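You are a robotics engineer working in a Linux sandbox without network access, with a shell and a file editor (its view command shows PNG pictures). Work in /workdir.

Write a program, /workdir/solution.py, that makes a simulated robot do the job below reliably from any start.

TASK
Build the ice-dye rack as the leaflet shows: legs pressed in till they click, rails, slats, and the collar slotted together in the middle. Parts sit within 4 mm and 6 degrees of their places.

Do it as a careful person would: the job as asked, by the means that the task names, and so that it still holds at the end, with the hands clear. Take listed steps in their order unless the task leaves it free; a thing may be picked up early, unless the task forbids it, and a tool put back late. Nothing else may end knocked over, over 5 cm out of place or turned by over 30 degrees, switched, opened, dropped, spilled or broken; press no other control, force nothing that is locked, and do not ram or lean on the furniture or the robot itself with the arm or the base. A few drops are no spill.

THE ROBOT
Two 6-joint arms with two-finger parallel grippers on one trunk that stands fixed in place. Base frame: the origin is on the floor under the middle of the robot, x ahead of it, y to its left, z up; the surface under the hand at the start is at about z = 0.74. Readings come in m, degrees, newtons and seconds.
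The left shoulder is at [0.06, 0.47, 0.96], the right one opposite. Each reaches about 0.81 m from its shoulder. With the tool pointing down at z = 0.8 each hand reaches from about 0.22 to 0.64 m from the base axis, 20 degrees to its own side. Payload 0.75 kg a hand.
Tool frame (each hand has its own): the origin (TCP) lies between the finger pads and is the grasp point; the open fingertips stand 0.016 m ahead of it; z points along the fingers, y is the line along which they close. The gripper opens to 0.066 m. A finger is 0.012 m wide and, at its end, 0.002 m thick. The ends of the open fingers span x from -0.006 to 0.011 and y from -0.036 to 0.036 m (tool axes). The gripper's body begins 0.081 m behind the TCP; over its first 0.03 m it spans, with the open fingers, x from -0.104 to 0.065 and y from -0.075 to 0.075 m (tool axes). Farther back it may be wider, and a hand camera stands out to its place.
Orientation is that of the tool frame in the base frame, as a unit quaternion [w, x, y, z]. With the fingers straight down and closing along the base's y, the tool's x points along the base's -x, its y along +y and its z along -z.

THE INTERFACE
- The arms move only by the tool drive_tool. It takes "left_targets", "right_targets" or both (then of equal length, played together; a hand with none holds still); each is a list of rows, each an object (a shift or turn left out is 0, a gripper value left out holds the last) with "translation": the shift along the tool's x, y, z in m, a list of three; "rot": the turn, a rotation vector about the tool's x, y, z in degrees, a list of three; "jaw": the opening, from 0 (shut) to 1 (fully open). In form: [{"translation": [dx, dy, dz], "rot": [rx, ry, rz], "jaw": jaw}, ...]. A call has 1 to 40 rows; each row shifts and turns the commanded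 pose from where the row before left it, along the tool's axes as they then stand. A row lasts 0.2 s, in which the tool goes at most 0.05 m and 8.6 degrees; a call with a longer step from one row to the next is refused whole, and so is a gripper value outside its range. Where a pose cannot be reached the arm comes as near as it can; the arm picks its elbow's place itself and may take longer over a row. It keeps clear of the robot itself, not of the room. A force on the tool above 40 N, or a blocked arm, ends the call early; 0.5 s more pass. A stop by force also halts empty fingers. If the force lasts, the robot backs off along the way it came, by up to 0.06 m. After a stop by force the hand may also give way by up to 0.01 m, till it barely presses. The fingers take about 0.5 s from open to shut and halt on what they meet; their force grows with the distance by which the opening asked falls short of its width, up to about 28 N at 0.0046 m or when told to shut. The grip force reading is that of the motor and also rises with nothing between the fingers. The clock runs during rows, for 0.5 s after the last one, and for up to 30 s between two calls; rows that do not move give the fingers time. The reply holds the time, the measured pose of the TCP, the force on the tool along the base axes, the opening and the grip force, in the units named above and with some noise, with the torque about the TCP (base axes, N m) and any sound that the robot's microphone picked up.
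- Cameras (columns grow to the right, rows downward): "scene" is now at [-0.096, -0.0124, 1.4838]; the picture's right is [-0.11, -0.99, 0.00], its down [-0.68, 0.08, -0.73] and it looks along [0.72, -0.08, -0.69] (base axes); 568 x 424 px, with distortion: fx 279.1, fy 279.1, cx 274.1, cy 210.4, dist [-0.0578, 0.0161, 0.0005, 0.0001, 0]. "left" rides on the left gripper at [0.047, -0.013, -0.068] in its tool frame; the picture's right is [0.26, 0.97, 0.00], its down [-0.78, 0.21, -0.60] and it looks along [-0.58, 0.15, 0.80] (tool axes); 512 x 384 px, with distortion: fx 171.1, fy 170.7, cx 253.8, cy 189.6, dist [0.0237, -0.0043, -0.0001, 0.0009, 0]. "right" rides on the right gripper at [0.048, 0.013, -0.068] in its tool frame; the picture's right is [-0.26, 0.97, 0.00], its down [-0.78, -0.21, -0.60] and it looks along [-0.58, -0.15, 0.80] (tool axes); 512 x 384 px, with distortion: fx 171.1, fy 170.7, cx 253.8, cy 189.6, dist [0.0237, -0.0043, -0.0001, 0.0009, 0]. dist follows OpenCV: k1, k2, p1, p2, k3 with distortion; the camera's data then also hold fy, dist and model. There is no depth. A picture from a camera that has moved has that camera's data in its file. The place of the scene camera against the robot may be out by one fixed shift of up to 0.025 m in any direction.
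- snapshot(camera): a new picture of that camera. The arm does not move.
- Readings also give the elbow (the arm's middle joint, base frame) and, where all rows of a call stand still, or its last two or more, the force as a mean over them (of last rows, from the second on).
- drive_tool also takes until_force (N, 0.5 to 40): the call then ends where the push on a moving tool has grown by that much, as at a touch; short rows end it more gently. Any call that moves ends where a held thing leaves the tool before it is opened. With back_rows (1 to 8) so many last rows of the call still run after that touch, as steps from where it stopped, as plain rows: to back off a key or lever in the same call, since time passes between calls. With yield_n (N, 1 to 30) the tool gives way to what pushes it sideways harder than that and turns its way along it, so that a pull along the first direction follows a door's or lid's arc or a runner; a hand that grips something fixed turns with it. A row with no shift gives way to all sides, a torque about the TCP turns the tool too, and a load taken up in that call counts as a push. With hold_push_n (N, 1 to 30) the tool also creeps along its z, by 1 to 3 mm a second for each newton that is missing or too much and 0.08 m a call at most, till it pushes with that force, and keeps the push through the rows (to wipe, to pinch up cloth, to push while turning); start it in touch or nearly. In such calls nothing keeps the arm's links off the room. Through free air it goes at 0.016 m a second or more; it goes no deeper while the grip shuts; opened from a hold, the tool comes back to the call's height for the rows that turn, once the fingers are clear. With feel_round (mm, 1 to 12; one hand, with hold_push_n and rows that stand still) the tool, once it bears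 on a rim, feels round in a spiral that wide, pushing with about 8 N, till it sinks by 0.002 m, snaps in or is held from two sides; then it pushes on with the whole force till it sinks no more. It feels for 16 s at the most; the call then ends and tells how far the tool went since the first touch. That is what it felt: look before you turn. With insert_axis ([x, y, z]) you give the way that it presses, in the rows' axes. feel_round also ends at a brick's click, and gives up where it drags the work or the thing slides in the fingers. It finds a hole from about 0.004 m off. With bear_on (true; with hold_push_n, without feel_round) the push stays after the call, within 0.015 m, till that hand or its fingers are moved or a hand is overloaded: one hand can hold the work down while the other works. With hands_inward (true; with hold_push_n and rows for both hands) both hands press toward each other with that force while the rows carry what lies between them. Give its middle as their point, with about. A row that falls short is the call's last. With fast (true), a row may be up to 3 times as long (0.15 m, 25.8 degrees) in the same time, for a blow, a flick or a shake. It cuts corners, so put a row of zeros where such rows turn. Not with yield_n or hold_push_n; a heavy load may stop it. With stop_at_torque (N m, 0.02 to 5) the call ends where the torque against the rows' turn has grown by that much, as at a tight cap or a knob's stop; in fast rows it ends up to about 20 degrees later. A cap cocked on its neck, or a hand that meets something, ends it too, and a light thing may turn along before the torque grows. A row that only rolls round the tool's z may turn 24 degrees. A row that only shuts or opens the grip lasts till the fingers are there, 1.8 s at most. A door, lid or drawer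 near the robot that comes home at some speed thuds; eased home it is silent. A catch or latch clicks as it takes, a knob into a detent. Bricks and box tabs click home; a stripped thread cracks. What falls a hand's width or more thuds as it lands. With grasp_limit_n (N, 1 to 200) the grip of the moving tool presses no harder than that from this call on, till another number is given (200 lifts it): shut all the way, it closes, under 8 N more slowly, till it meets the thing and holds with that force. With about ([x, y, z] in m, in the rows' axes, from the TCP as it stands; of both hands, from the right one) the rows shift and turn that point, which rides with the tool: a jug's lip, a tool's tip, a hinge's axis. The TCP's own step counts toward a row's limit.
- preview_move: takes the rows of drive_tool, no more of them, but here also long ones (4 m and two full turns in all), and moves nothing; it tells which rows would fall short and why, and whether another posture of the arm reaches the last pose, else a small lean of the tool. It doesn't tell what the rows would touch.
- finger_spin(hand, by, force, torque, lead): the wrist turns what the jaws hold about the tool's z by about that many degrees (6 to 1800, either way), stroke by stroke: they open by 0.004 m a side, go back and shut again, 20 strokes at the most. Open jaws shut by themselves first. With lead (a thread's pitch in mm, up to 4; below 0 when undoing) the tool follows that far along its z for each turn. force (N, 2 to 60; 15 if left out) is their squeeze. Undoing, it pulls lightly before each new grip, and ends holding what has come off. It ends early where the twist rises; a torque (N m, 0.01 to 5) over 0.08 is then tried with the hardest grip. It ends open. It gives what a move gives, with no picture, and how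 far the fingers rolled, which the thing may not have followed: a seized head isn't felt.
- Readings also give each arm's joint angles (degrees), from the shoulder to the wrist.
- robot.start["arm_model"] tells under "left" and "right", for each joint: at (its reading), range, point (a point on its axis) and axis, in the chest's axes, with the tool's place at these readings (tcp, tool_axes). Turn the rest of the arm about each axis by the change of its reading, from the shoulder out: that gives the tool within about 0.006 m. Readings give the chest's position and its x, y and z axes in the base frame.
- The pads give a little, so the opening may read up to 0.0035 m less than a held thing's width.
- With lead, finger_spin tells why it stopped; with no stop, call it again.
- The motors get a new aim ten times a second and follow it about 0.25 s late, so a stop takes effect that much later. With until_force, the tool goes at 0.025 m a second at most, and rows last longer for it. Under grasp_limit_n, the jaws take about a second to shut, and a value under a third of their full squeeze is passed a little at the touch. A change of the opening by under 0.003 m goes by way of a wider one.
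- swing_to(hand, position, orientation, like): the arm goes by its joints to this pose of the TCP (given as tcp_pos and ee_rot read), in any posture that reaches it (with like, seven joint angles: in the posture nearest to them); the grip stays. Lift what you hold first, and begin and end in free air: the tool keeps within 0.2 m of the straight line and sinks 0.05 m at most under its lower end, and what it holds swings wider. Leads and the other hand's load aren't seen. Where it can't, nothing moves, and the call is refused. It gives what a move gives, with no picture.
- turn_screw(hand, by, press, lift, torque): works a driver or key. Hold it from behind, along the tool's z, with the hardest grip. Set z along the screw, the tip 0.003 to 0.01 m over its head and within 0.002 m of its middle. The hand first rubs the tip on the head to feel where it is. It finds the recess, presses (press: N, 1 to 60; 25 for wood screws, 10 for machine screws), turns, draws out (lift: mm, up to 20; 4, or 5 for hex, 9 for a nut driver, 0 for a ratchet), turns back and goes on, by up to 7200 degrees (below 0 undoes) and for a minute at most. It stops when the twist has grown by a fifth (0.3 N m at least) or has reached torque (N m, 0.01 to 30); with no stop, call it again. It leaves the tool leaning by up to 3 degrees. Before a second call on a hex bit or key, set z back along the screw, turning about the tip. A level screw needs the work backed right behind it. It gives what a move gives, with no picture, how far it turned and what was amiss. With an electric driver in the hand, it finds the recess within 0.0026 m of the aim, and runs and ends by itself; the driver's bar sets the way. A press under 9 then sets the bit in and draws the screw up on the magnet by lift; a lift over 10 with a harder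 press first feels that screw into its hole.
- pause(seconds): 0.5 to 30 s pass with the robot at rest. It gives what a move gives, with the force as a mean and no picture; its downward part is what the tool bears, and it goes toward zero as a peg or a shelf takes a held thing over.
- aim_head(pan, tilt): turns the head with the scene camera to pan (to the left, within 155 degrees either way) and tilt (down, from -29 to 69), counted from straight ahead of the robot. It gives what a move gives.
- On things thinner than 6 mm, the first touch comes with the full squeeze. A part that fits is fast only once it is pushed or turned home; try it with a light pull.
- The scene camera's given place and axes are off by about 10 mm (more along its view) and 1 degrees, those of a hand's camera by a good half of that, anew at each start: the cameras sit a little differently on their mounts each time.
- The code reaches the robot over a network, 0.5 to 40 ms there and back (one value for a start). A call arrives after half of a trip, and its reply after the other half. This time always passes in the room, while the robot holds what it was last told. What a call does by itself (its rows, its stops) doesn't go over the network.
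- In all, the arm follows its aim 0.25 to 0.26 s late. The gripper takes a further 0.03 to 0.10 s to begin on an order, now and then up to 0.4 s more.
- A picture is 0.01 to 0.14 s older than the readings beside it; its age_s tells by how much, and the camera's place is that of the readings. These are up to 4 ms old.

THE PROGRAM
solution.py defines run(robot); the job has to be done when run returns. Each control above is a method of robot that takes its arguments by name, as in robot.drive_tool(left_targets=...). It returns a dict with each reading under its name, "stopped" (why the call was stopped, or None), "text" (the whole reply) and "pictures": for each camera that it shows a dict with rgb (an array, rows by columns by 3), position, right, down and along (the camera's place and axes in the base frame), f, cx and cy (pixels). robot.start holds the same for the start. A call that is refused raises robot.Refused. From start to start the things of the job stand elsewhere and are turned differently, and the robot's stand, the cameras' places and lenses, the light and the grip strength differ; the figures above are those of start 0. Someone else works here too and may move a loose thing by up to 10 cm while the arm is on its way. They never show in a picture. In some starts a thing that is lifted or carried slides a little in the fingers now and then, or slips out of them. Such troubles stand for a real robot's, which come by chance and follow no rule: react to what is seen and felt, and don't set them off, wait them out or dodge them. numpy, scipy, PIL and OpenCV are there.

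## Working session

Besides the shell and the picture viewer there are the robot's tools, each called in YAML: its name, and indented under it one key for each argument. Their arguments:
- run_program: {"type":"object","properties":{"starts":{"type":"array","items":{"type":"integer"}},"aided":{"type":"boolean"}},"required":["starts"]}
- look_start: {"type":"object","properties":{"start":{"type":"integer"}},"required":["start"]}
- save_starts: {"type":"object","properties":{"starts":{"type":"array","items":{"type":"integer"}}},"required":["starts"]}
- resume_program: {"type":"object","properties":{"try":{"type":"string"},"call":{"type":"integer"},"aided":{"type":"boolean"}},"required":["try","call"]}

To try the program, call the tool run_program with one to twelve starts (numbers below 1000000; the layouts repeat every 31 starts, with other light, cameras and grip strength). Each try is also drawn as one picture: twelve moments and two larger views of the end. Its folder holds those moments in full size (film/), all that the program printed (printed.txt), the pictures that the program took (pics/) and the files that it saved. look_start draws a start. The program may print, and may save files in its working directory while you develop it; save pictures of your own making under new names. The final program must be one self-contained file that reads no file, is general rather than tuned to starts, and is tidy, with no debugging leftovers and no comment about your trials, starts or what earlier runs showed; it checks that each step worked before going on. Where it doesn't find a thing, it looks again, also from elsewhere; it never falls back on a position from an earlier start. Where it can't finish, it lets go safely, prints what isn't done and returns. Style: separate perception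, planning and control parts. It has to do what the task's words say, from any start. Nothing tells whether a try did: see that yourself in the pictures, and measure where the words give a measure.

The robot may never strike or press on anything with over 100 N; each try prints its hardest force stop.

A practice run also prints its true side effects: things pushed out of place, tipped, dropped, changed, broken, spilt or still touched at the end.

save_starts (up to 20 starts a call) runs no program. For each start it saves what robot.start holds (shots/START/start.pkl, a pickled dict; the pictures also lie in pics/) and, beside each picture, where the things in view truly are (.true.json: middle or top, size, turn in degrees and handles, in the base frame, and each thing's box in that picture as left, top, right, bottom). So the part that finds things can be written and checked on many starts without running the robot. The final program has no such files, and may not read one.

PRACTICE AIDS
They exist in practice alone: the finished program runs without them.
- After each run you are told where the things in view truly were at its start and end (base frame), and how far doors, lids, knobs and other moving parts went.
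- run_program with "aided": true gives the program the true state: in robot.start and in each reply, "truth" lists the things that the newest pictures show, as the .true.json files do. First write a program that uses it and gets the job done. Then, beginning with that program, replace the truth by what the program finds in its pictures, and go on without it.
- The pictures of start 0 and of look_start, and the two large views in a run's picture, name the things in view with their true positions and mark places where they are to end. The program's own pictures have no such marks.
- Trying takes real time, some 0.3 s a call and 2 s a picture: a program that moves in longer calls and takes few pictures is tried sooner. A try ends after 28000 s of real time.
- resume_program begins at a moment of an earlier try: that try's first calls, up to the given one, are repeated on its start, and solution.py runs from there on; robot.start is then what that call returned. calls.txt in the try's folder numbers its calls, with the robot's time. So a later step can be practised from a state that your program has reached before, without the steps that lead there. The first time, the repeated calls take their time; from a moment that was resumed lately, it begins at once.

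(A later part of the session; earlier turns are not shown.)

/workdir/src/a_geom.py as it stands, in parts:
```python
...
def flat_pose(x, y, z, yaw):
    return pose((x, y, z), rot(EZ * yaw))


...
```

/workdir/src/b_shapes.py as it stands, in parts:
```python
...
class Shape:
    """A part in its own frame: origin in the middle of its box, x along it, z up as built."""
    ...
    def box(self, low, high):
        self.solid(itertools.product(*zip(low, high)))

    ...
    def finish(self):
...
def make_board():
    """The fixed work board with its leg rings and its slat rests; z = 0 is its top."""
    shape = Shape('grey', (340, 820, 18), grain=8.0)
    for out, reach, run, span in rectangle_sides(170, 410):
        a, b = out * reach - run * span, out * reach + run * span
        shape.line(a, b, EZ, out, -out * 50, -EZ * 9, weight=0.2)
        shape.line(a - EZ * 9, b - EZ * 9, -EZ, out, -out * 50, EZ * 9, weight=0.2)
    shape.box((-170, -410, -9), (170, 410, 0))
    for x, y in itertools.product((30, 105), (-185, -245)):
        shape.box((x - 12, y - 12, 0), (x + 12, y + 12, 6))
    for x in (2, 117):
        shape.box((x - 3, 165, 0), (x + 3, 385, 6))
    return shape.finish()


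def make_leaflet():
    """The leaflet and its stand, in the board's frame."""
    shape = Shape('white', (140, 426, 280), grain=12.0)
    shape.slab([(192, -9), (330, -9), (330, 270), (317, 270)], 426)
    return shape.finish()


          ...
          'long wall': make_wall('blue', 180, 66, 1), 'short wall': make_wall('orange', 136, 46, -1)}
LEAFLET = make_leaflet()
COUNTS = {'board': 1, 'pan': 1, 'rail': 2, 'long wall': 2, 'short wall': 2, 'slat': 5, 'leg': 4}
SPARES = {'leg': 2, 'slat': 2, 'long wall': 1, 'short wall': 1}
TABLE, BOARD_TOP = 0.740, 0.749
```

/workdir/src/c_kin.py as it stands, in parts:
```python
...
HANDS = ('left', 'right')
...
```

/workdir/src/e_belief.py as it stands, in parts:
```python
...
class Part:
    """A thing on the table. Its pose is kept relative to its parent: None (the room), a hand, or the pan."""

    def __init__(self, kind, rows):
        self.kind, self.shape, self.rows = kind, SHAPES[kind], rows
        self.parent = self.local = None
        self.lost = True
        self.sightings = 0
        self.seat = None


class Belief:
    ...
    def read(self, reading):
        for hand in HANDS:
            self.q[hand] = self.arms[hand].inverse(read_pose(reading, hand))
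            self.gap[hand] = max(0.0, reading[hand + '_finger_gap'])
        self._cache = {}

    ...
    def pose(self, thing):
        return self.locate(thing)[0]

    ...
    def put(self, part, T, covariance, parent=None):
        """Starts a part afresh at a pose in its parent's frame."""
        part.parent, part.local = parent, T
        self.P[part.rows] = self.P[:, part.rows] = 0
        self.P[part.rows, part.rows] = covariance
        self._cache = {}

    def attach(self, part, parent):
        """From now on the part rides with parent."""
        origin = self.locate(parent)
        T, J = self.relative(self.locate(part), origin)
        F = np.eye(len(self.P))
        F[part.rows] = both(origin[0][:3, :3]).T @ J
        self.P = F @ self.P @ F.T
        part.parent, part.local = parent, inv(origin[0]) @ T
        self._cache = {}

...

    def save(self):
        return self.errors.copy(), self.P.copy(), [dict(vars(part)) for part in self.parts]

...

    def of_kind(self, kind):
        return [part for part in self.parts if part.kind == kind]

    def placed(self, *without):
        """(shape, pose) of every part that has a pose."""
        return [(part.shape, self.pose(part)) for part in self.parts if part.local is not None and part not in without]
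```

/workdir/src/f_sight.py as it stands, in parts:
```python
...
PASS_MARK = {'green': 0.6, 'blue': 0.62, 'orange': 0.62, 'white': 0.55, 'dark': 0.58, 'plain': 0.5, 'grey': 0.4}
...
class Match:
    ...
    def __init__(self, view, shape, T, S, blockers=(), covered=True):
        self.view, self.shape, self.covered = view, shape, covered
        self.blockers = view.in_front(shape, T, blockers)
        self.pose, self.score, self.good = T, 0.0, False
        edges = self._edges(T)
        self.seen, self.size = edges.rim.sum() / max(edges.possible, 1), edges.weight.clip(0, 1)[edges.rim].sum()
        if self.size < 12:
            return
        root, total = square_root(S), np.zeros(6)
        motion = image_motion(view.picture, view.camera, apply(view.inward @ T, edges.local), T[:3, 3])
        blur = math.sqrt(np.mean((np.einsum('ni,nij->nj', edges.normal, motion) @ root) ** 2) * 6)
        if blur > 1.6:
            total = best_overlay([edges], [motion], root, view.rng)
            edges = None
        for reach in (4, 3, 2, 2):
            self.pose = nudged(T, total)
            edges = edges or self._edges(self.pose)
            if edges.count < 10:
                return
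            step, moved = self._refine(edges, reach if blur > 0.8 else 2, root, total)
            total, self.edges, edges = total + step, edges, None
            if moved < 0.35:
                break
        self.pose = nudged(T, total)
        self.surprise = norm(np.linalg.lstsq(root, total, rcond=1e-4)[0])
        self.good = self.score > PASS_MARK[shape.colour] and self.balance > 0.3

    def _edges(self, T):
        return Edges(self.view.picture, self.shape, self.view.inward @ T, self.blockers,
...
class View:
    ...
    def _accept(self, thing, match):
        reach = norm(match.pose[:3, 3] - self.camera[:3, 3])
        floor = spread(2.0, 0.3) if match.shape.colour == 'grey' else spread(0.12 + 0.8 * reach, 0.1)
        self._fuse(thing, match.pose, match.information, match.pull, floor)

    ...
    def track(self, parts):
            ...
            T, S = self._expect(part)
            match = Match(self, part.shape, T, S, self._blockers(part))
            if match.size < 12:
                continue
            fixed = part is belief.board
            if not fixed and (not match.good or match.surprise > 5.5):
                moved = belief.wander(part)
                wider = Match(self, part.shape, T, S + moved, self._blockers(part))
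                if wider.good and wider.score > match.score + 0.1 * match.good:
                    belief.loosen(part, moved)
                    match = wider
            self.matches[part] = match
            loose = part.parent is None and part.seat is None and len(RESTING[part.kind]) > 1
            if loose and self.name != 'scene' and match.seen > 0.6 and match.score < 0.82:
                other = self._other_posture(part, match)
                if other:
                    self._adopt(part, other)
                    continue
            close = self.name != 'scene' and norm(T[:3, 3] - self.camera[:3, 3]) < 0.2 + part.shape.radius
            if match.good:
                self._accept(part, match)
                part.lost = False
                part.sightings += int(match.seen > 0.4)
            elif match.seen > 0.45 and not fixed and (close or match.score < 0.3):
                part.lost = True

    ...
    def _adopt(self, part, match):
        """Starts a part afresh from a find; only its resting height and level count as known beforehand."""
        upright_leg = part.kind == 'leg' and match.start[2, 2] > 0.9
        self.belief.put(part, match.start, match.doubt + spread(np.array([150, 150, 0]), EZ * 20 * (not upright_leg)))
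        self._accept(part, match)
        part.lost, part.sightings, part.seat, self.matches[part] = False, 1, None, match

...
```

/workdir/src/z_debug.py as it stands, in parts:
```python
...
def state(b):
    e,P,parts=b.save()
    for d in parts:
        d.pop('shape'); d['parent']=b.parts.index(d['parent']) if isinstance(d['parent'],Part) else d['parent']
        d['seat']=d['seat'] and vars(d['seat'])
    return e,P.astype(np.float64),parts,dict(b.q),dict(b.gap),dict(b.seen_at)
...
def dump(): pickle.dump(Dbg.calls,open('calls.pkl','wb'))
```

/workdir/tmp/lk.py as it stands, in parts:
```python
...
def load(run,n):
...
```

```bash
cd /workdir
cat > solution.py <<'E'
import json
def run(robot):
    seen={}
    for pan,tilt in ((-100,30),(-60,35),(60,35),(130,30),(95,30)):
        robot.aim_head(pan=pan,tilt=tilt)
        r=robot.snapshot(camera='scene')
        for t in r['truth']: seen[t['name']]=t
    json.dump(seen,open('seen.json','w'),default=list)
    robot.aim_head(pan=150,tilt=-20)
E
head -c 1500 tmp/table.txt; grep -c . tmp/table.txt; python3 - <<'E'
import json,glob
for s in range(31):
    t=json.load(open(glob.glob(f'/workdir/shots/{s}/pics/*scene*.true.json')[0]))
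    t=t if isinstance(t,list) else t.get('things',t)
    print(s,[ (x['name'],x['centre']) for x in t if x['name'] in('drip pan',)], end='; ')
E
```

```text
== start 0 L [0.3728, 0.1893, 0.9813] R [0.345, -0.0793, 1.0344] head [-6.4, 43.4] 16
   drip pan           [0.485, -0.026, 0.761] yaw   173 tilt   0 z [0.749, 0.773] 
   long collar wall   [0.349, -0.276, 0.769] yaw  -110 tilt   0 z [0.749, 0.789] 
   long collar wall   [0.54, -0.423, 0.767] yaw    99 tilt   4 z [0.74, 0.794] 
   notched rail       [0.367, 0.29, 0.76] yaw   -90 tilt   0 z [0.749, 0.771] 
   notched rail       [0.422, 0.29, 0.76] yaw   -90 tilt   0 z [0.749, 0.771] 
   rack leg           [0.309, -0.143, 0.772] yaw    94 tilt   0 z [0.74, 0.805] 
   rack leg           [0.412, -0.318, 0.781] yaw   144 tilt   0 z [0.749, 0.814] 
   rack leg           [0.561, 0.151, 0.781] yaw   -79 tilt   0 z [0.749, 0.814] 
   rack leg           [0.619, 0.166, 0.781] yaw    78 tilt   0 z [0.749, 0.814] 
   rack slat          [0.306, 0.323, 0.746] yaw     0 tilt   0 z [0.74, 0.752] 
   rack slat          [0.557, 0.205, 0.761] yaw   -90 tilt   0 z [0.755, 0.767] 
   rack slat          [0.557, 0.25, 0.761] yaw   -90 tilt   0 z [0.755, 0.767] 
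   rack slat          [0.569, 0.39, 0.761] yaw   -90 tilt   0 z [0.755, 0.767] 
   rack slat          [0.607, 0.301, 0.761] yaw   -98 tilt   4 z [0.749, 0.772] 
   short collar wall  [0.569, -0.274, 0.769] yaw   177 tilt   0 z [0.749, 0.789] 
   short collar wall  [0.708, -0.293, 0.749] yaw   -76 tilt 103 z [0.74, 0.759] 
== start 1 L [0.299, 0.4702, 1.037] R [0.3705, -0.2725, 0.9816] head [-14.0, 55.6] 16
   drip pan           [0.527, -0.135527
0 [('drip pan', [0.485, -0.026, 0.761])]; 1 [('drip pan', [0.527, -0.135, 0.761])]; 2 [('drip pan', [0.469, 0.048, 0.761])]; 3 [('drip pan', [0.477, -0.035, 0.761])]; 4 [('drip pan', [0.551, -0.012, 0.761])]; 5 [('drip pan', [0.464, -0.046, 0.761])]; 6 [('drip pan', [0.528, -0.135, 0.761])]; 7 [('drip pan', [0.516, -0.004, 0.761])]; 8 [('drip pan', [0.477, -0.035, 0.761])]; 9 [('drip pan', [0.477, -0.135, 0.761])]; 10 [('drip pan', [0.439, -0.035, 0.761])]; 11 [('drip pan', [0.478, -0.035, 0.761])]; 12 [('drip pan', [0.527, -0.035, 0.761])]; 13 [('drip pan', [0.464, -0.116, 0.761])]; 14 [('drip pan', [0.408, -0.061, 0.761])]; 15 [('drip pan', [0.528, -0.085, 0.761])]; 16 [('drip pan', [0.527, 0.015, 0.761])]; 17 [('drip pan', [0.527, 0.015, 0.761])]; 18 [('drip pan', [0.577, -0.085, 0.761])]; 19 [('drip pan', [0.528, -0.035, 0.761])]; 20 [('drip pan', [0.436, -0.068, 0.761])]; 21 [('drip pan', [0.441, -0.161, 0.761])]; 22 [('drip pan', [0.527, 0.015, 0.761])]; 23 [('drip pan', [0.45, 0.066, 0.761])]; 24 [('drip pan', [0.477, -0.035, 0.761])]; 25 [('drip pan', [0.477, -0.085, 0.761])]; 26 [('drip pan', [0.478, -0.035, 0.761])]; 27 [('drip pan', [0.512, -0.065, 0.761])]; 28 [('drip pan', [0.477, 0.015, 0.761])]; 29 [('drip pan', [0.527, 0.015, 0.761])]; 30 [('drip pan', [0.478, -0.035, 0.761])]; 
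```

run_program:
  starts: [1,9,3,18]
  aided: true

```text
start 1: the program ran to its end; ended at 11 s after 11 calls; force stops 0; side effects: none; picture: runs/013_start1/film.png
truly, at the start (base frame, m): drip pan middle [0.527, -0.135, 0.761], turned -90.0 degrees; notched rail middle [0.359, 0.106, 0.76], turned -106.0 degrees; notched rail middle [0.422, 0.14, 0.76], turned -90.0 degrees; rack slat middle [0.557, 0.235, 0.761], turned -90.0 degrees; rack slat middle [0.557, 0.19, 0.761], turned -90.0 degrees; rack slat middle [0.557, 0.145, 0.761], turned -90.0 degrees; rack slat middle [0.557, 0.1, 0.761], turned -90.0 degrees; rack slat middle [0.557, 0.055, 0.761], turned -90.0 degrees; long collar wall middle [0.468, -0.397, 0.769], turned -8.0 degrees; short collar wall middle [0.652, -0.437, 0.769], turned 162.0 degrees; long collar wall middle [0.35, -0.3, 0.769], turned 88.0 degrees; short collar wall middle [0.521, -0.527, 0.769], turned 174.0 degrees; rack leg middle [0.381, -0.232, 0.781], turned -170.0 degrees; rack leg middle [0.656, -0.174, 0.781], turned -127.0 degrees; rack leg middle [0.617, -0.532, 0.781], turned -179.0 degrees; rack leg middle [0.41, -0.354, 0.781], turned 42.0 degrees
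truly, at the end (base frame, m): drip pan middle [0.527, -0.135, 0.761], turned -90.0 degrees; notched rail middle [0.359, 0.106, 0.76], turned -106.0 degrees; notched rail middle [0.422, 0.14, 0.76], turned -90.0 degrees; rack slat middle [0.557, 0.19, 0.761], turned -90.0 degrees; rack slat middle [0.557, 0.145, 0.761], turned -90.0 degrees; rack slat middle [0.557, 0.1, 0.761], turned -90.0 degrees; rack slat middle [0.557, 0.055, 0.761], turned -90.0 degrees; long collar wall middle [0.468, -0.397, 0.769], turned -8.0 degrees; short collar wall middle [0.652, -0.437, 0.769], turned 162.0 degrees; long collar wall middle [0.35, -0.3, 0.769], turned 88.0 degrees; short collar wall middle [0.521, -0.527, 0.769], turned 174.0 degrees; rack leg middle [0.381, -0.232, 0.781], turned -170.0 degrees; rack leg middle [0.656, -0.174, 0.781], turned -127.0 degrees; rack leg middle [0.41, -0.354, 0.781], turned 42.0 degrees; rack board middle [0.5, -0.135, 0.748], turned -90.0 degrees

start 9: the program ran to its end; ended at 11 s after 11 calls; force stops 0; side effects: none; picture: runs/013_start9/film.png
truly, at the start (base frame, m): drip pan middle [0.477, -0.135, 0.761], turned -90.0 degrees; notched rail middle [0.328, 0.04, 0.76], turned 93.0 degrees; notched rail middle [0.372, 0.14, 0.76], turned -90.0 degrees; rack slat middle [0.507, 0.235, 0.761], turned -90.0 degrees; rack slat middle [0.507, 0.19, 0.761], turned -90.0 degrees; rack slat middle [0.507, 0.145, 0.761], turned -90.0 degrees; rack slat middle [0.507, 0.1, 0.761], turned -90.0 degrees; rack slat middle [0.507, 0.055, 0.761], turned -90.0 degrees; long collar wall middle [0.315, -0.407, 0.769], turned -104.0 degrees; short collar wall middle [0.517, -0.44, 0.769], turned -180.0 degrees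; long collar wall middle [0.392, -0.41, 0.769], turned -90.0 degrees; short collar wall middle [0.474, -0.536, 0.769], turned 118.0 degrees; rack leg middle [0.617, -0.233, 0.781], turned 8.0 degrees; rack leg middle [0.328, -0.127, 0.781], turned -133.0 degrees; rack leg middle [0.604, -0.281, 0.781], turned 9.0 degrees; rack leg middle [0.298, -0.213, 0.781], turned 113.0 degrees
truly, at the end (base frame, m): drip pan middle [0.477, -0.135, 0.761], turned -90.0 degrees; notched rail middle [0.328, 0.04, 0.76], turned 93.0 degrees; notched rail middle [0.372, 0.14, 0.76], turned -90.0 degrees; rack slat middle [0.507, 0.235, 0.761], turned -90.0 degrees; rack slat middle [0.507, 0.19, 0.761], turned -90.0 degrees; rack slat middle [0.507, 0.145, 0.761], turned -90.0 degrees; rack slat middle [0.507, 0.1, 0.761], turned -90.0 degrees; rack slat middle [0.507, 0.055, 0.761], turned -90.0 degrees; long collar wall middle [0.315, -0.407, 0.769], turned -104.0 degrees; short collar wall middle [0.517, -0.44, 0.769], turned -180.0 degrees; long collar wall middle [0.392, -0.41, 0.769], turned -90.0 degrees; short collar wall middle [0.474, -0.536, 0.769], turned 118.0 degrees; rack leg middle [0.617, -0.233, 0.781], turned 8.0 degrees; rack leg middle [0.328, -0.127, 0.781], turned -133.0 degrees; rack leg middle [0.604, -0.281, 0.781], turned 9.0 degrees; rack leg middle [0.298, -0.213, 0.781], turned 113.0 degrees

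start 3: the program ran to its end; ended at 11 s after 11 calls; force stops 0; side effects: none; picture: runs/013_start3/film.png
truly, at the start (base frame, m): drip pan middle [0.477, -0.035, 0.761], turned -90.0 degrees; notched rail middle [0.31, 0.287, 0.76], turned 86.0 degrees; notched rail middle [0.372, 0.24, 0.76], turned -90.0 degrees; rack slat middle [0.507, 0.335, 0.761], turned -90.0 degrees; rack slat middle [0.507, 0.29, 0.761], turned -90.0 degrees; rack slat middle [0.507, 0.245, 0.761], turned -90.0 degrees; rack slat middle [0.507, 0.2, 0.761], turned -90.0 degrees; rack slat middle [0.507, 0.155, 0.761], turned -90.0 degrees; long collar wall middle [0.332, -0.011, 0.769], turned 90.0 degrees; short collar wall middle [0.586, -0.349, 0.769], turned -155.0 degrees; long collar wall middle [0.363, -0.353, 0.769], turned -64.0 degrees; short collar wall middle [0.474, -0.406, 0.769], turned -70.0 degrees; rack leg middle [0.546, -0.429, 0.781], turned 169.0 degrees; rack leg middle [0.292, 0.005, 0.781], turned 145.0 degrees; rack leg middle [0.341, -0.221, 0.781], turned 4.0 degrees; rack leg middle [0.716, -0.285, 0.772], turned -81.0 degrees
truly, at the end (base frame, m): drip pan middle [0.477, -0.035, 0.761], turned -90.0 degrees; notched rail middle [0.31, 0.287, 0.76], turned 86.0 degrees; notched rail middle [0.372, 0.24, 0.76], turned -90.0 degrees; rack slat middle [0.507, 0.335, 0.761], turned -90.0 degrees; rack slat middle [0.507, 0.29, 0.761], turned -90.0 degrees; rack slat middle [0.507, 0.245, 0.761], turned -90.0 degrees; rack slat middle [0.507, 0.2, 0.761], turned -90.0 degrees; rack slat middle [0.507, 0.155, 0.761], turned -90.0 degrees; long collar wall middle [0.332, -0.011, 0.769], turned 90.0 degrees; short collar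 wall middle [0.586, -0.349, 0.769], turned -155.0 degrees; long collar wall middle [0.363, -0.353, 0.769], turned -64.0 degrees; short collar wall middle [0.474, -0.406, 0.769], turned -70.0 degrees; rack leg middle [0.292, 0.005, 0.781], turned 145.0 degrees; rack leg middle [0.341, -0.221, 0.781], turned 4.0 degrees; rack leg middle [0.716, -0.285, 0.772], turned -81.0 degrees; rack board middle [0.45, -0.035, 0.748], turned -90.0 degrees

start 18: the program ran to its end; ended at 11 s after 11 calls; force stops 0; side effects: none; picture: runs/013_start18/film.png
truly, at the start (base frame, m): drip pan middle [0.577, -0.085, 0.761], turned -90.0 degrees; notched rail middle [0.405, 0.218, 0.76], turned -105.0 degrees; notched rail middle [0.472, 0.19, 0.76], turned -90.0 degrees; rack slat middle [0.607, 0.285, 0.761], turned -90.0 degrees; rack slat middle [0.607, 0.24, 0.761], turned -90.0 degrees; rack slat middle [0.607, 0.195, 0.761], turned -90.0 degrees; rack slat middle [0.607, 0.15, 0.761], turned -90.0 degrees; rack slat middle [0.607, 0.105, 0.761], turned -90.0 degrees; long collar wall middle [0.502, -0.504, 0.76], turned -180.0 degrees; short collar wall middle [0.617, -0.39, 0.769], turned -180.0 degrees; long collar wall middle [0.467, -0.255, 0.769], turned -174.0 degrees; short collar wall middle [0.481, -0.391, 0.769], turned -90.0 degrees; rack leg middle [0.428, -0.06, 0.781], turned -130.0 degrees; rack leg middle [0.604, -0.428, 0.781], turned -1.0 degrees; rack leg middle [0.523, -0.459, 0.781], turned 140.0 degrees; rack leg middle [0.387, -0.395, 0.781], turned 102.0 degrees
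truly, at the end (base frame, m): drip pan middle [0.577, -0.085, 0.761], turned -90.0 degrees; notched rail middle [0.405, 0.218, 0.76], turned -105.0 degrees; notched rail middle [0.472, 0.19, 0.76], turned -90.0 degrees; rack slat middle [0.607, 0.285, 0.761], turned -90.0 degrees; rack slat middle [0.607, 0.24, 0.761], turned -90.0 degrees; rack slat middle [0.607, 0.195, 0.761], turned -90.0 degrees; rack slat middle [0.607, 0.15, 0.761], turned -90.0 degrees; rack slat middle [0.607, 0.105, 0.761], turned -90.0 degrees; long collar wall middle [0.502, -0.504, 0.76], turned -180.0 degrees; short collar wall middle [0.617, -0.39, 0.769], turned -180.0 degrees; long collar wall middle [0.467, -0.255, 0.769], turned -174.0 degrees; short collar wall middle [0.481, -0.391, 0.769], turned -90.0 degrees; rack leg middle [0.428, -0.06, 0.781], turned -130.0 degrees; rack leg middle [0.604, -0.428, 0.781], turned -1.0 degrees; rack leg middle [0.387, -0.395, 0.781], turned 102.0 degrees; rack board middle [0.55, -0.085, 0.748], turned -90.0 degrees
```

```bash
cd /workdir; python3 - <<'E'
import json,cv2,glob,numpy as np
ims=[]
for s in (1,9,3,18):
    d=json.load(open(f'runs/013_start{s}/seen.json'))
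    print(s,{k:(v.get('centre') or v.get('top'),v.get('size')) for k,v in d.items() if not any(w in k for w in('rack','collar','rail','pan'))})
    f=sorted(glob.glob(f'runs/013_start{s}/pics/*scene.png'))
    ims.append(np.hstack([cv2.resize(cv2.imread(x),None,fx=.7,fy=.7,interpolation=cv2.INTER_AREA) for x in (f[-1],f[-3],f[-4],f[-5])]))
cv2.imwrite('tmp/a.png',np.vstack(ims))
E
```

```text
1 {}
9 {}
3 {}
18 {}
```

View /workdir/tmp/a.png

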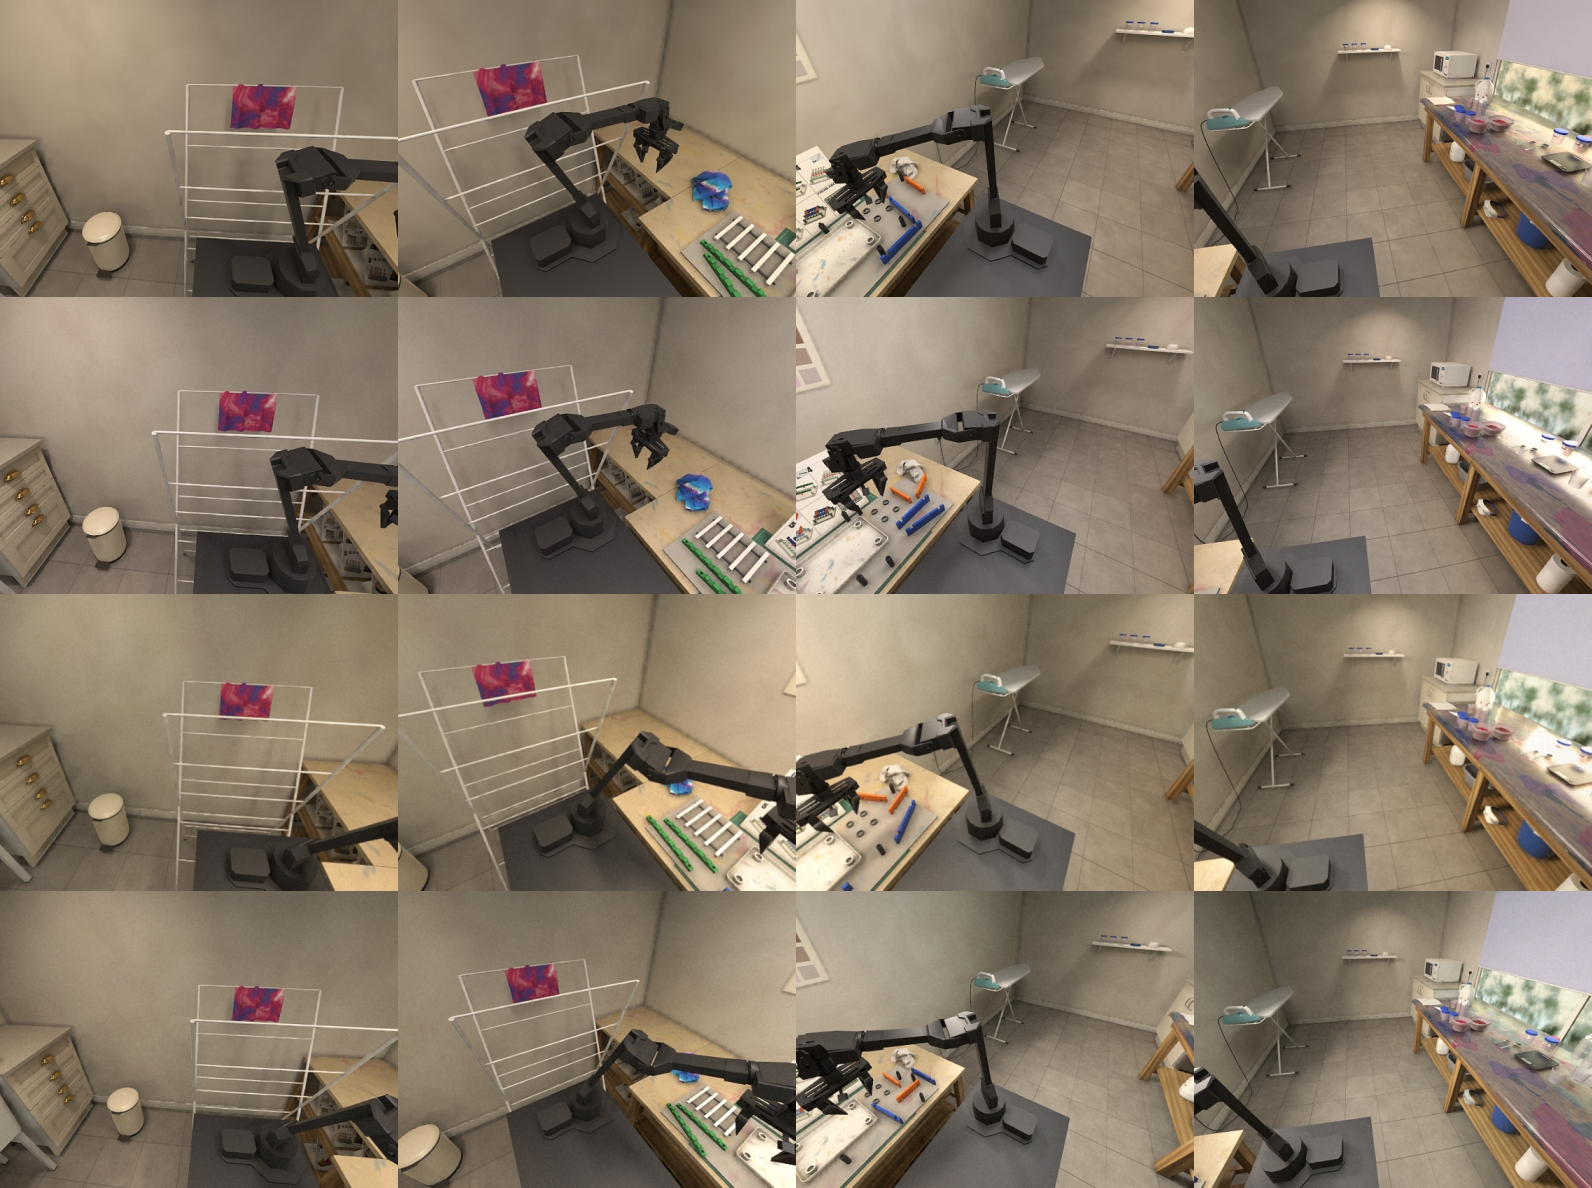

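```bash
cd /workdir; F='grep -v -E "^(left_|right_|chest|head|t:|right joints|left joints|stops so|stopped in)"'; cut -c1-190 runs/012_start7/debug.txt | eval $F | grep -v -E "steer|push 0.0[2-9]|> deliver|> release|< pick_up" | tail -n +9; grep -n -A12 "le19 r" runs/012_start4/debug.txt | cut -c1-160 | head -16
```

```text
  33.5   23  > fill seat(leg -105 -68)
  33.5   23   > pick_up le18 r[site [-1.1  0.  13.9] lean -30 open 40 c0.0]
  33.5   23    > take le18 r[site [-1.1  0.  13.9] lean -30 open 40 c0.0]
  38.2   23     look 8 right le18:0.86/1.0 d[-2.  -1.3  0.5] [-0.1 -0.1  0.1] sh7:0.91/0.7
  39.8   24     look 9 right le18:0.85/1.0 d[ 0.1  0.1 -0. ] [ 0.1  0.  -0.1] sh7:0.91/0.5
  43.9   24     < grip right 0 = 16.6
  43.9   24    < take = True
  45.0   24    > lower le18 r[site [ 1.3  0.7 11. ] lean -30 open 40 c0.4] seat(leg -105 -68)
  47.8   24     look 10 right pa1:0.78/0.4 d[ 1.2 -1.2  0.5] [ 0.1  0.1 -0. ] le18:0.87/0.7 d[-0.2 -0.   0.1] [-0.  -0.7  0. ] sh7:0.89/0.8
  49.8   24     look 11 right pa1:0.71/0.4 d[-0.2 -0.  -0.2] [ 0. -0.  0.] le18:0.72/0.7 d[0. 0. 0.] [-0.1  0.   0. ] sh7:0.83/0.7
  54.5   24     SOUND .1, 49.9] | heard: snap
  54.5   24     height 5.603202602202373 F [-4.9, -4.4, 10.9]
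  55.2   24     push 0.012 h 5.4 [2.9 1.7 5.4] [ 0.7 -0.7 -0.1] F [-13.1, -10.6, 18.2] gap 0.0166
  60.8   24     STOPPED stopped in row 1 (right hand): the force on the tool passed its limit at 40 N (the readings are from after the stop); the commanded pose is now the measured one
  60.8   24     SOUND .1, 49.9] | heard: pop | stops so far: 1, the hardest at 40 N | stopped in row 1 (right hand): the force on the tool
  60.8   24     t: 60.8
heard: pop
  60.8   24    < lower = True
  62.8   24     < grip right 40 = 39.6
  65.5   24     look 12 right pa1:0.26/0.3 bad d[-0.1 -0.2 -0.1] [-0. -0. -0.] le18:0.69/0.8 d[-3.8 -0.9 -5.7] [-1.6  0.2  0.9] sh7:0.88/0.7
  65.5   24   < deliver = True
  65.5   24   < off_seat le18 seat(leg -105 -68) = ([ 13.8 -21.1   1.8] 0.09426)
  65.5   24  < fill = True
  65.5   24  > fill seat(leg -105 68)
  65.5   25   > pick_up le19 r[site [ 0.7  0.  13. ] lean -15 open 40 c0.0]
  65.5   25    > take le19 r[site [ 0.7  0.  13. ] lean -15 open 40 c0.0]
  68.6   25     look 13 right le19:0.83/1.0 d[ -7.5 -12.3   1.9] [ 0.2  0.5 -0. ] pa1:0.70/0.9 d[-11.6 -12.4   3.5] [-0.5  0.  -1.6] le20:0.51/1.0 LOST
  68.6   25    < take = False
  68.6   25   > pick_up le19 r[site [ 0.7  0.  13. ] lean -15 open 40 c0.0]
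  68.6   25    > take le19 r[site [ 0.7  0.  13. ] lean -15 open 40 c0.0]
  70.3   25     look 14 right le19:0.86/1.0 d[-0.2 -0.   0.8] [0. 0. 0.] pa1:0.63/0.7 d[-0.  -0.2  0.1] [0. 0. 0.]
  71.9   25     look 15 right le19:0.90/1.0 d[-0.2  0.2  0.3] [-0. -0.  0.] pa1:0.55/0.5 d[-0.2  0.2 -0.1] [-0. -0. -0.]
  74.4   25     < grip right 0 = 16.6
  74.4   25    < take = True
  75.5   25    > lower le19 r[site [ 0.   0.  13.2] lean -15 open 40 c0.0] seat(leg -105 68)
  77.7   25     look 16 right pa1:0.74/0.7 d[0.5 0.4 0.2] [ 0.1  0.1 -0. ] le19:0.81/0.6 d[-0.4 -0.1  0.6] [ 0.1 -0.1 -0. ] le18:0.82/0.7 ra3:0.72/0.5 sh7:0.52/0.1 bad
  79.7   25     look 17 right pa1:0.70/0.6 d[-0.1  0.2 -0.1] [-0. -0. -0.] le19:0.68/0.6 d[-0.1  0.   0.1] [-0.1  0.2  0. ] le18:0.91/0.2 ra3:0.71/0.4
  85.2   25     height 17.972501038894695 F [-2.7, -3.0, 20.5]
 101.9   26     t: 101.9
the right tool went since the first touch: [0.0031, 0.0024, -0.0009]
 101.9   26     h 17.3 [ 8.8  7.5 17.3] [ 1.1 -0.7 -1.1]
 103.4   26    < lower = False
 103.4   26    > lower le19 r[site [ 0.1  0.7 13.8] lean -15 open 40 c0.0] seat(leg -105 68)
 108.6   26     look 18 right pa1:0.68/0.3 d[ 0.7  0.4 -0.8] [-0.1 -0.   0.1] le19:0.72/0.6 d[ 0.   0.  -1.5] [-0.3  0.5  0.1]
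 110.5   26     look 19 right pa1:0.55/0.2 d[-0.1  0.1  0.2] [0.  0.  0.1] le19:0.61/0.6 d[ 0.1  0.  -0. ] [-0.1  0.2  0. ] sh7:0.71/0.1
 119.0   26     SOUND .1, 49.9] | heard: snap | stops so far: 1, the hardest at 40 N
 119.0   26     height 5.5983444045331066 F [-5.4, -4.5, 15.1]
 119.8   26     push 0.012 h 4.8 [1.4 0.6 4.8] [ 0.1 -0.1 -0.2] F [-12.2, -9.4, 21.6] gap 0.0166
 123.0   26     STOPPED stopped in row 1 (right hand): the force on the tool passed its limit at 40 N (the readings are from after the stop); the commanded pose is now the measured one
 123.0   26     SOUND .1, 49.9] | heard: pop | stops so far: 2, the hardest at 40 N | stopped in row 1 (right hand): the force on the tool
 123.0   26     t: 123.0
heard: pop
 123.0   26    < lower = True
 125.5   26     < grip right 40 = 39.6
 128.1   26     look 20 right pa1:0.65/0.3 d[-1.6  4.4  0.5] [-0.1  0.  -0.2] le19:0.67/0.7 d[-2.9 -0.3 -5.9] [ 0.9  1.6 -0.5] le18:0.80/0.4 sh7:0.79/0.5
 128.1   26   < deliver = True
 128.1   26   < off_seat le19 seat(leg -105 68) = ([-2.3 -4.1 -1. ] 0.007007)
 128.1   26  < fill = True
 128.1   26  > fill seat(leg 105 -68)
 128.1   26  < fill = False
 128.1   26  > fill seat(leg 105 68)
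 128.1   26   > pick_up le17 r[site [-2.6  0.  13.4] lean -45 open 29 c0.4]
 128.1   26    > take le17 r[site [-2.6  0.  13.4] lean -45 open 29 c0.4]
 133.3   26     look 21 right le17:0.85/0.8 d[-1.9  1.5 -0.4] [-0.   0.2  0.2] lo5:0.84/0.6 sh8:0.93/0.6 lo4:0.92/0.5
 135.0   27     look 22 right le17:0.76/1.0 d[0.3 0.4 0.1] [0. 0. 0.] lo5:0.76/0.6 sh8:0.94/0.6 lo4:0.92/0.5
 138.4   27     < grip right 0 = 16.3
 138.4   27    < take = True
 139.5   27    > lower le17 r[site [-0.8  1.3 12.3] lean -45 open 40 c0.4] seat(leg 105 68)
 144.1   27     look 23 right pa1:0.85/0.7 d[-1.5 -1.1  1.1] [ 0.  -0.3 -0.1] le17:0.84/0.7 d[-0.1  0.1  0.3] [ 0.3 -0.9 -0.3] ra3:0.84/0.3 sl12:0.93/0.7 sl13:0.88/0.7
 146.1   27     look 24 right pa1:0.81/0.7 d[ 0.1 -0.1  0.2] [-0.   0.   0.1] le17:0.63/0.7 d[-0.2  0.   0. ] [-0.   0.1  0. ] ra3:0.83/0.5 sl12:0.96/0.5 sl13:0.81/0.1
 150.8   27     SOUND .1, 49.9] | heard: snap | stops so far: 2, the hardest at 40 N
 150.8   27     height 6.079845728695021 F [-6.8, -10.4, 9.4]
 167.6   27     t: 167.6
the right tool went since the first touch: [0.0036, 0.0013, -0.002]
 167.6   27     h 4.0 [5.1 3.9 4. ] [ 1.9 -0.5 -2.1]
 169.3   27    < lower = False
 169.3   27    > lower le17 r[site [-1.   1.5 12.3] lean -44 open 40 c0.4] seat(leg 105 68)
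 171.2   27     look 25 right pa1:0.54/0.6 d[-1.2 -0.2  0.1] [-0.1 -0.1 -0.2] le17:0.42/0.7 LOST d[ 0.  0. -0.] [-0. -0.  0.] ra3:0.86/0.6 sl12:0.22/0.2 bad sl13:0.06/0.3 bad
 173.3   27     look 26 right pa1:0.57/0.7 d[ 1.7  1.3 -1.6] [-0.6 -0.  -0.7] le17:0.62/0.4 d[-2.2 -0.   0.3] [ 0.1 -3.8 -0.1] ra3:0.85/0.7 sl12:0.86/0.1
 181.7   27     height 4.61419959598941 F [-11.6, -14.4, 14.1]
 182.4   27     push 0.012 h 4.5 [2.9 3.4 4.4] [ 1.2 -0.3 -0.5] F [-12.0, -15.5, 17.6] gap 0.0166
 188.9   27    < lower = True
 190.7   27     SOUND .1, 49.9] | heard: pop | stops so far: 2, the hardest at 40 N
 191.6   27     < grip right 40 = 40.3
 194.2   28     look 27 right pa1:0.78/0.6 d[-2.3 -4.8  2.5] [-0.2 -0.2 -0.2] le17:0.75/0.7 d[-1.8 -0.8 -4.2] [-0.3 -0.5 -0.3] ra3:0.82/0.4 sl12:0.96/0.9 sl13:0.88/0.8
 194.2   28   < deliver = True
 194.2   28   < off_seat le17 seat(leg 105 68) = ([ 5.4 -3.4  4.6] 0.09495)
 194.2   28  < fill = True
69:  64.1   25   > pick_up le19 r[site [ 0.7  0.  13. ] lean -15 open 40 c0.0]
70:  64.1   25    > take le19 r[site [ 0.7  0.  13. ] lean -15 open 40 c0.0]
71-  67.5   25     look 13 right le19:0.59/1.0 d[-1.3 -1.1  3.3] [-0.2  0.2  0.4] sh8:0.87/0.6
72-  69.3   25     look 14 right le19:0.57/1.0 LOST d[-0.1  0.3  1.7] [-0.1  0.2  0.1] sh8:0.85/0.2
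73-  70.6   25    < take = False
74-  70.6   25   < pick_up = False
75-  70.6   26   look 15 right 
76-  70.6   26   > pick_up le18 r[site [ 0.7  0.  13. ] lean -15 open 40 c0.0]
77-  70.6   26    > take le18 r[site [ 0.7  0.  13. ] lean -15 open 40 c0.0]
78-  73.7   26     look 16 right le18:0.77/1.0 d[-2.9  3.7  1.8] [-0.   0.2 -0.1] lo4:0.96/0.4 sh8:0.90/1.0 sh7:0.92/0.8
79-  75.5   27     look 17 right le18:0.73/1.0 d[ 0.  -0.3 -0.3] [0.1 0.2 0. ] lo4:0.87/0.5 sh8:0.91/0.7 sh7:0.06/0.5 LOST
80-  76.5   27     steer z801.3 err [-1.6 -0.2  0.1] [-0.2  0.1  0.3] F [-0.1 -0.2  2. ]
81-  77.2   27     steer z794.3 err [0.9 1.1 0.9] [ 0.3 -0.5  0. ] F [1.9 0.4 1.9]
82-  78.1   27     < grip right 0 = 16.4
```

```bash
cd /workdir; grep -A12 "look 16 right" runs/012_start7/debug.txt | cut -c1-120; BOX=130,90,400,330 S=2 G=0.7 timeout 100 python3 tmp/lk.py 012_start7 16 17; cp tmp/a.png tmp/b.png;  BOX=130,90,400,330 S=2 G=0.7 timeout 100 python3 tmp/lk.py 012_start4 13 14; cp tmp/a.png tmp/c.png; BOX=0,0,512,384 S=1 G=0.7 timeout 100 python3 tmp/lk.py 012_start4 17 ;  cp tmp/a.png tmp/d.png; BOX=0,0,512,384 S=1 G=0.7 timeout 100 python3 tmp/lk.py 012_start3 15; python3 -c "
import cv2,numpy as np
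b,c,d,a=[cv2.imread('tmp/%s.png'%x) for x in 'bcda']
d=np.hstack([d[:,:512],a[:,:512]]); d=np.pad(d,((0,0),(0,b.shape[1]-1024),(0,0)))
cv2.imwrite('tmp/a.png',np.vstack([b,c,d]))"
```

```text
  77.7   25     look 16 right pa1:0.74/0.7 d[0.5 0.4 0.2] [ 0.1  0.1 -0. ] le19:0.81/0.6 d[-0.4 -0.1  0.6] [ 0.1 -0.1 -0
  79.7   25     steer z825.6 err [-0.7 -0.3 -0.4] [ 0.2 -0.3  0.3] F [0.5 0.7 1.8]
  79.7   25     look 17 right pa1:0.70/0.6 d[-0.1  0.2 -0.1] [-0. -0. -0.] le19:0.68/0.6 d[-0.1  0.   0.1] [-0.1  0.2  0
  80.5   25     steer z821.6 err [-2.  -0.5 -1.9] [-0.3  0.2  0. ] F [-3.9 -3.7  0.5]
  81.3   25     steer z820.6 err [-2.  -0.5 -1.4] [-0.3  0.2  0. ] F [-4.9 -3.2  1.4]
  82.0   25     steer z820.6 err [-0.8  0.3 -1.2] [-0.2  0.1  0. ] F [-6.2 -4.5 -0.3]
  82.7   25     steer z817.6 err [-0.1  0.5 -0.4] [-0.3  0.2 -0.1] F [-5.1 -4.2  1.1]
  83.4   25     steer z814.6 err [2.1 1.5 2.4] [ 0.2 -0.4  0.2] F [0.8 1.1 1.8]
  85.2   25     height 17.972501038894695 F [-2.7, -3.0, 20.5]
 101.9   26     t: 101.9
left_tcp_pos: [0.2634, 0.4033, 0.9847]
left_ee_rot: [0.006, 0.0, 1.0, 0.009]
left_ft_force: [0.0, 0.5, -0.6]
16 right pa1:0.74/0.7 le19:0.81/0.6 le18:0.82/0.7 ra3:0.72/0.5 sh7:0.52/0.1!
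17 right pa1:0.70/0.6 le19:0.68/0.6 le18:0.91/0.2 ra3:0.71/0.4
13 right le19:0.59/1.0 sh8:0.87/0.6
14 right le19:0.57/1.0! sh8:0.85/0.2
17 right le18:0.73/1.0 lo4:0.87/0.5 sh8:0.91/0.7 sh7:0.06/0.5!
15 right pa1:0.89/0.4 le19:0.50/0.4! lo4:0.85/0.7 le20:0.23/0.8!
```

View /workdir/tmp/a.png

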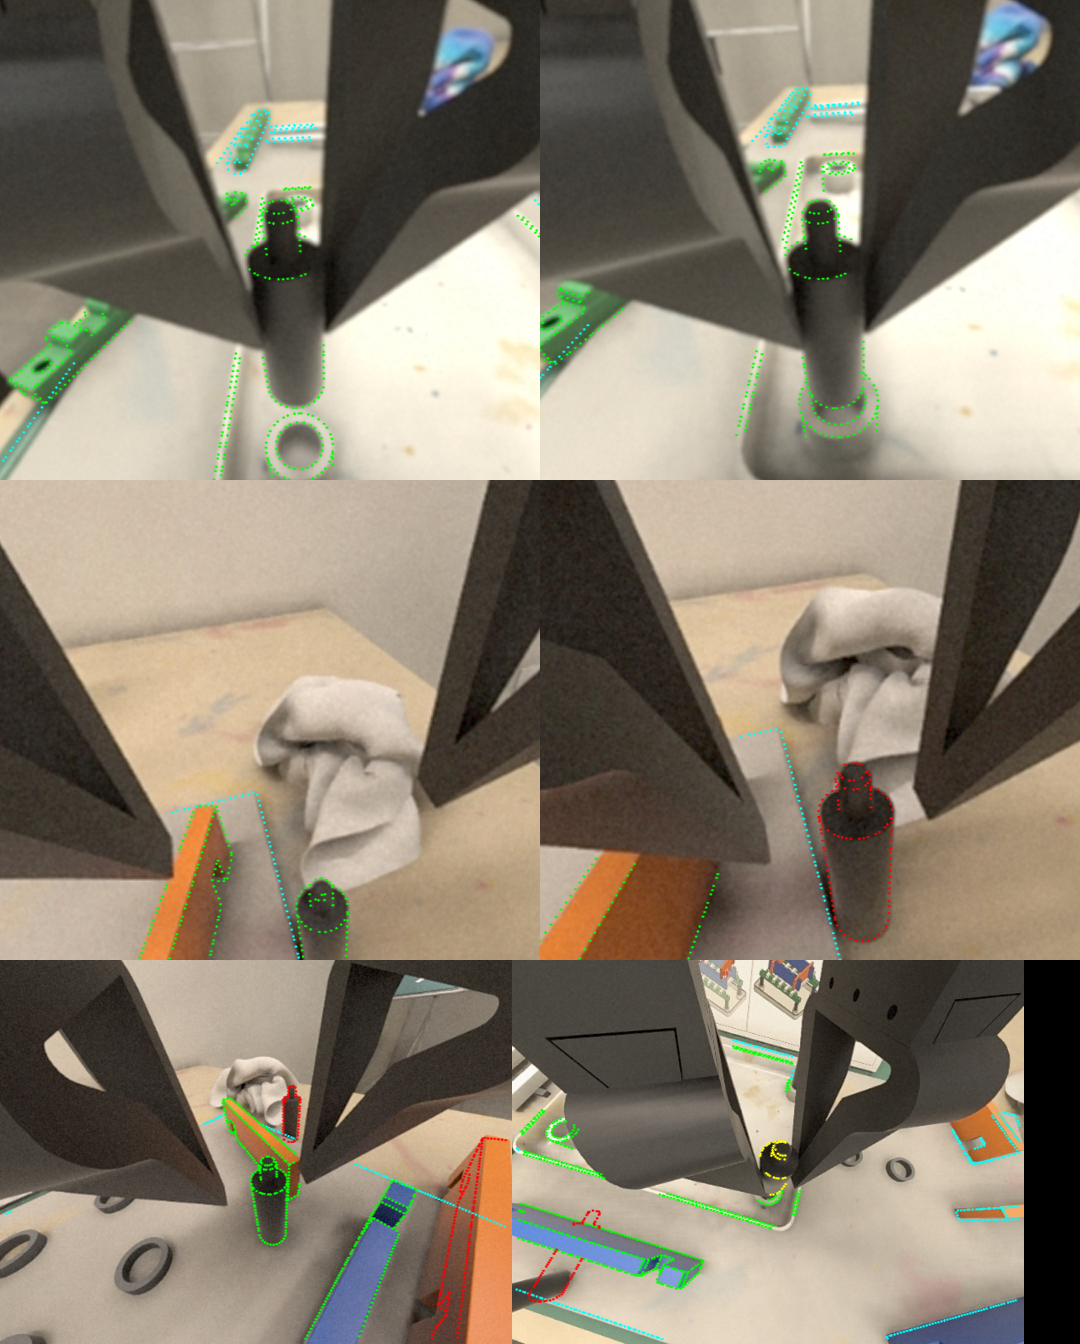

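```bash
cd /workdir
python3 - <<'E'
import re
def sub(f,a,b,n=1):
    s=open(f).read(); assert s.count(a)>=1,(f,a); open(f,'w').write(s.replace(a,b,n))
sub('src/b_shapes.py','''    """The fixed work board with its leg rings and its slat rests; z = 0 is its top."""''','''    """The work board; z = 0 is its top."""''')
sub('src/b_shapes.py','''    shape.box((-170, -410, -9), (170, 410, 0))
    for x, y in''','''    shape.box((-170, -410, -9), (170, 410, 0))
    return shape.finish()


def make_fittings():
    """The leg rings and the slat rests, in the board's frame."""
    shape = Shape('grey', (340, 820, 12), grain=8.0)
    for x, y in''')
sub('src/b_shapes.py','LEAFLET = make_leaflet()','FITTINGS, LEAFLET = make_fittings(), make_leaflet()')
sub('src/b_shapes.py',"TABLE, BOARD_TOP = 0.740, 0.749","TABLE, BOARD_TOP, PAN_FLOOR = 0.740, 0.749, -0.009")
sub('src/f_sight.py','''        self.pose, self.score, self.good = T, 0.0, False
''','''        self.pose, self.score, self.good, self.passable = T, 0.0, False, False
''')
sub('src/f_sight.py','''        self.good = self.score > PASS_MARK[shape.colour] and self.balance > 0.3
''','''        self.good = self.score > PASS_MARK[shape.colour] and self.balance > 0.3
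        self.passable = self.good or (self.score > 0.75 * PASS_MARK[shape.colour] and self.balance > 0.2 and self.surprise < 3.5)
''')
sub('src/f_sight.py',"if wider.good and wider.score > match.score + 0.1 * match.good:","if wider.good and wider.score > match.score + 0.12 * match.passable:")
sub('src/f_sight.py','''            if match.good:
                self._accept(part, match)
                part.lost = False
                part.sightings += int(match.seen > 0.4)
            elif match.seen > 0.45 and not fixed and (close or match.score < 0.3):
''','''            if match.good or (match.passable and close and not part.lost):
                self._accept(part, match)
                part.lost = False
                part.sightings += int(match.seen > 0.4)
            elif match.seen > 0.45 and not fixed and part.parent not in HANDS and (close or match.score < 0.3):
''')
sub('src/f_sight.py','''        upright_leg = part.kind == 'leg' and match.start[2, 2] > 0.9
''','''        if part is self.belief.pan and part.local is not None and match.pose[:3, 0] @ part.local[:3, 0] < 0:
            match.start, match.pose = (T @ flat_pose(0, 0, 0, math.pi) for T in (match.start, match.pose))
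        upright_leg = part.kind == 'leg' and match.start[2, 2] > 0.9
''')
sub('src/e_belief.py','''    """A thing on the table. Its pose is kept relative to its parent: None (the room), a hand, or the pan."""''',
'''    """A thing on the table. Its pose is kept relative to its parent: None (the room), a hand, or the pan.

    A lost part didn't show where it was expected; it stays an obstacle there until it is found or forgotten.
    """''')
sub('src/e_belief.py','''    def attach(self, part, parent):''','''    def forget(self, part):
        self.put(part, None, np.zeros((6, 6)))
        part.lost, part.seat = True, None

    def attach(self, part, parent):''')
s=open('src/e_belief.py').read()
i=s.index('    def save(self):'); j=s.index('    def of_kind')
s=s[:i]+s[j:]
i=s.index('    def placed(self')
s=s[:i]+'''    def loose(self, kind=None):
        """The parts that lie about, neither seated nor held."""
        return [part for part in self.parts[2:] if kind in (None, part.kind)
                and not part.lost and part.seat is None and part.parent not in HANDS]

    def things(self):
        """The pan and every part that may be in the way of a hand."""
        return [part for part in self.parts[1:] if part.local is not None and part.parent not in HANDS]
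'''
open('src/e_belief.py','w').write(s)
sub('src/z_debug.py',"    e,P,parts=b.save()","    e,P,parts=b.errors.copy(),b.P.copy(),[dict(vars(p)) for p in b.parts]")
sub('src/z_debug.py',"d['seat']=d['seat'] and vars(d['seat'])","d['seat']=d['seat'] and {k:v for k,v in vars(d['seat']).items() if k!='base'}")
E
grep -n "placed(\|\.save()\|restore(" src/[a-w]_*.py tmp/t13.py | head; python3 - <<'E'
import json,glob
t=json.load(open(glob.glob('/workdir/shots/5/pics/*scene*.true.json')[0]))
t=t if isinstance(t,list) else t.get('things',t)
for x in t:
    if 'leg' in x['name']: print(x)
t=json.load(open(glob.glob('/workdir/shots/11/pics/*scene*.true.json')[0]))
for x in t:
    if 'short' in x['name']: print(x)
E
```

```text
src/b_shapes.py:254:        def placed(points):
src/b_shapes.py:257:        tip, root = placed(FINGER)
src/b_shapes.py:264:        shape.solid(np.vstack([root, placed([(x, y, z) for x, z in ((-23, -51), (-23, -75), (13, -62)) for y in (6, 40)])]))
src/b_shapes.py:265:        shape.solid(placed([(23 + 8 * math.cos(a), y, 8 * math.sin(a) - 51.5)
{'name': 'rack leg', 'centre': [0.616, -0.137, 0.781], 'size': [0.018, 0.018, 0.065], 'yaw': -48.0, 'tilt': 0, 'foot_top_z': [0.749, 0.814], 'box': [322, 180, 330, 197]}
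{'name': 'rack leg', 'centre': [0.281, -0.055, 0.781], 'size': [0.018, 0.018, 0.065], 'yaw': -91.0, 'tilt': 0, 'foot_top_z': [0.749, 0.814], 'box': [300, 272, 309, 290]}
{'name': 'rack leg', 'centre': [0.658, -0.344, 0.749], 'size': [0.018, 0.018, 0.065], 'yaw': 91.0, 'tilt': 90, 'foot_top_z': [0.738, 0.759], 'box': [381, 181, 387, 196]}
{'name': 'rack leg', 'centre': [0.454, -0.262, 0.781], 'size': [0.018, 0.018, 0.065], 'yaw': 19.0, 'tilt': 0, 'foot_top_z': [0.749, 0.814], 'box': [369, 220, 379, 237]}Traceback (most recent call last):
  File "<stdin>", line 8, in <module>
TypeError: string indices must be integers, not 'str'
```

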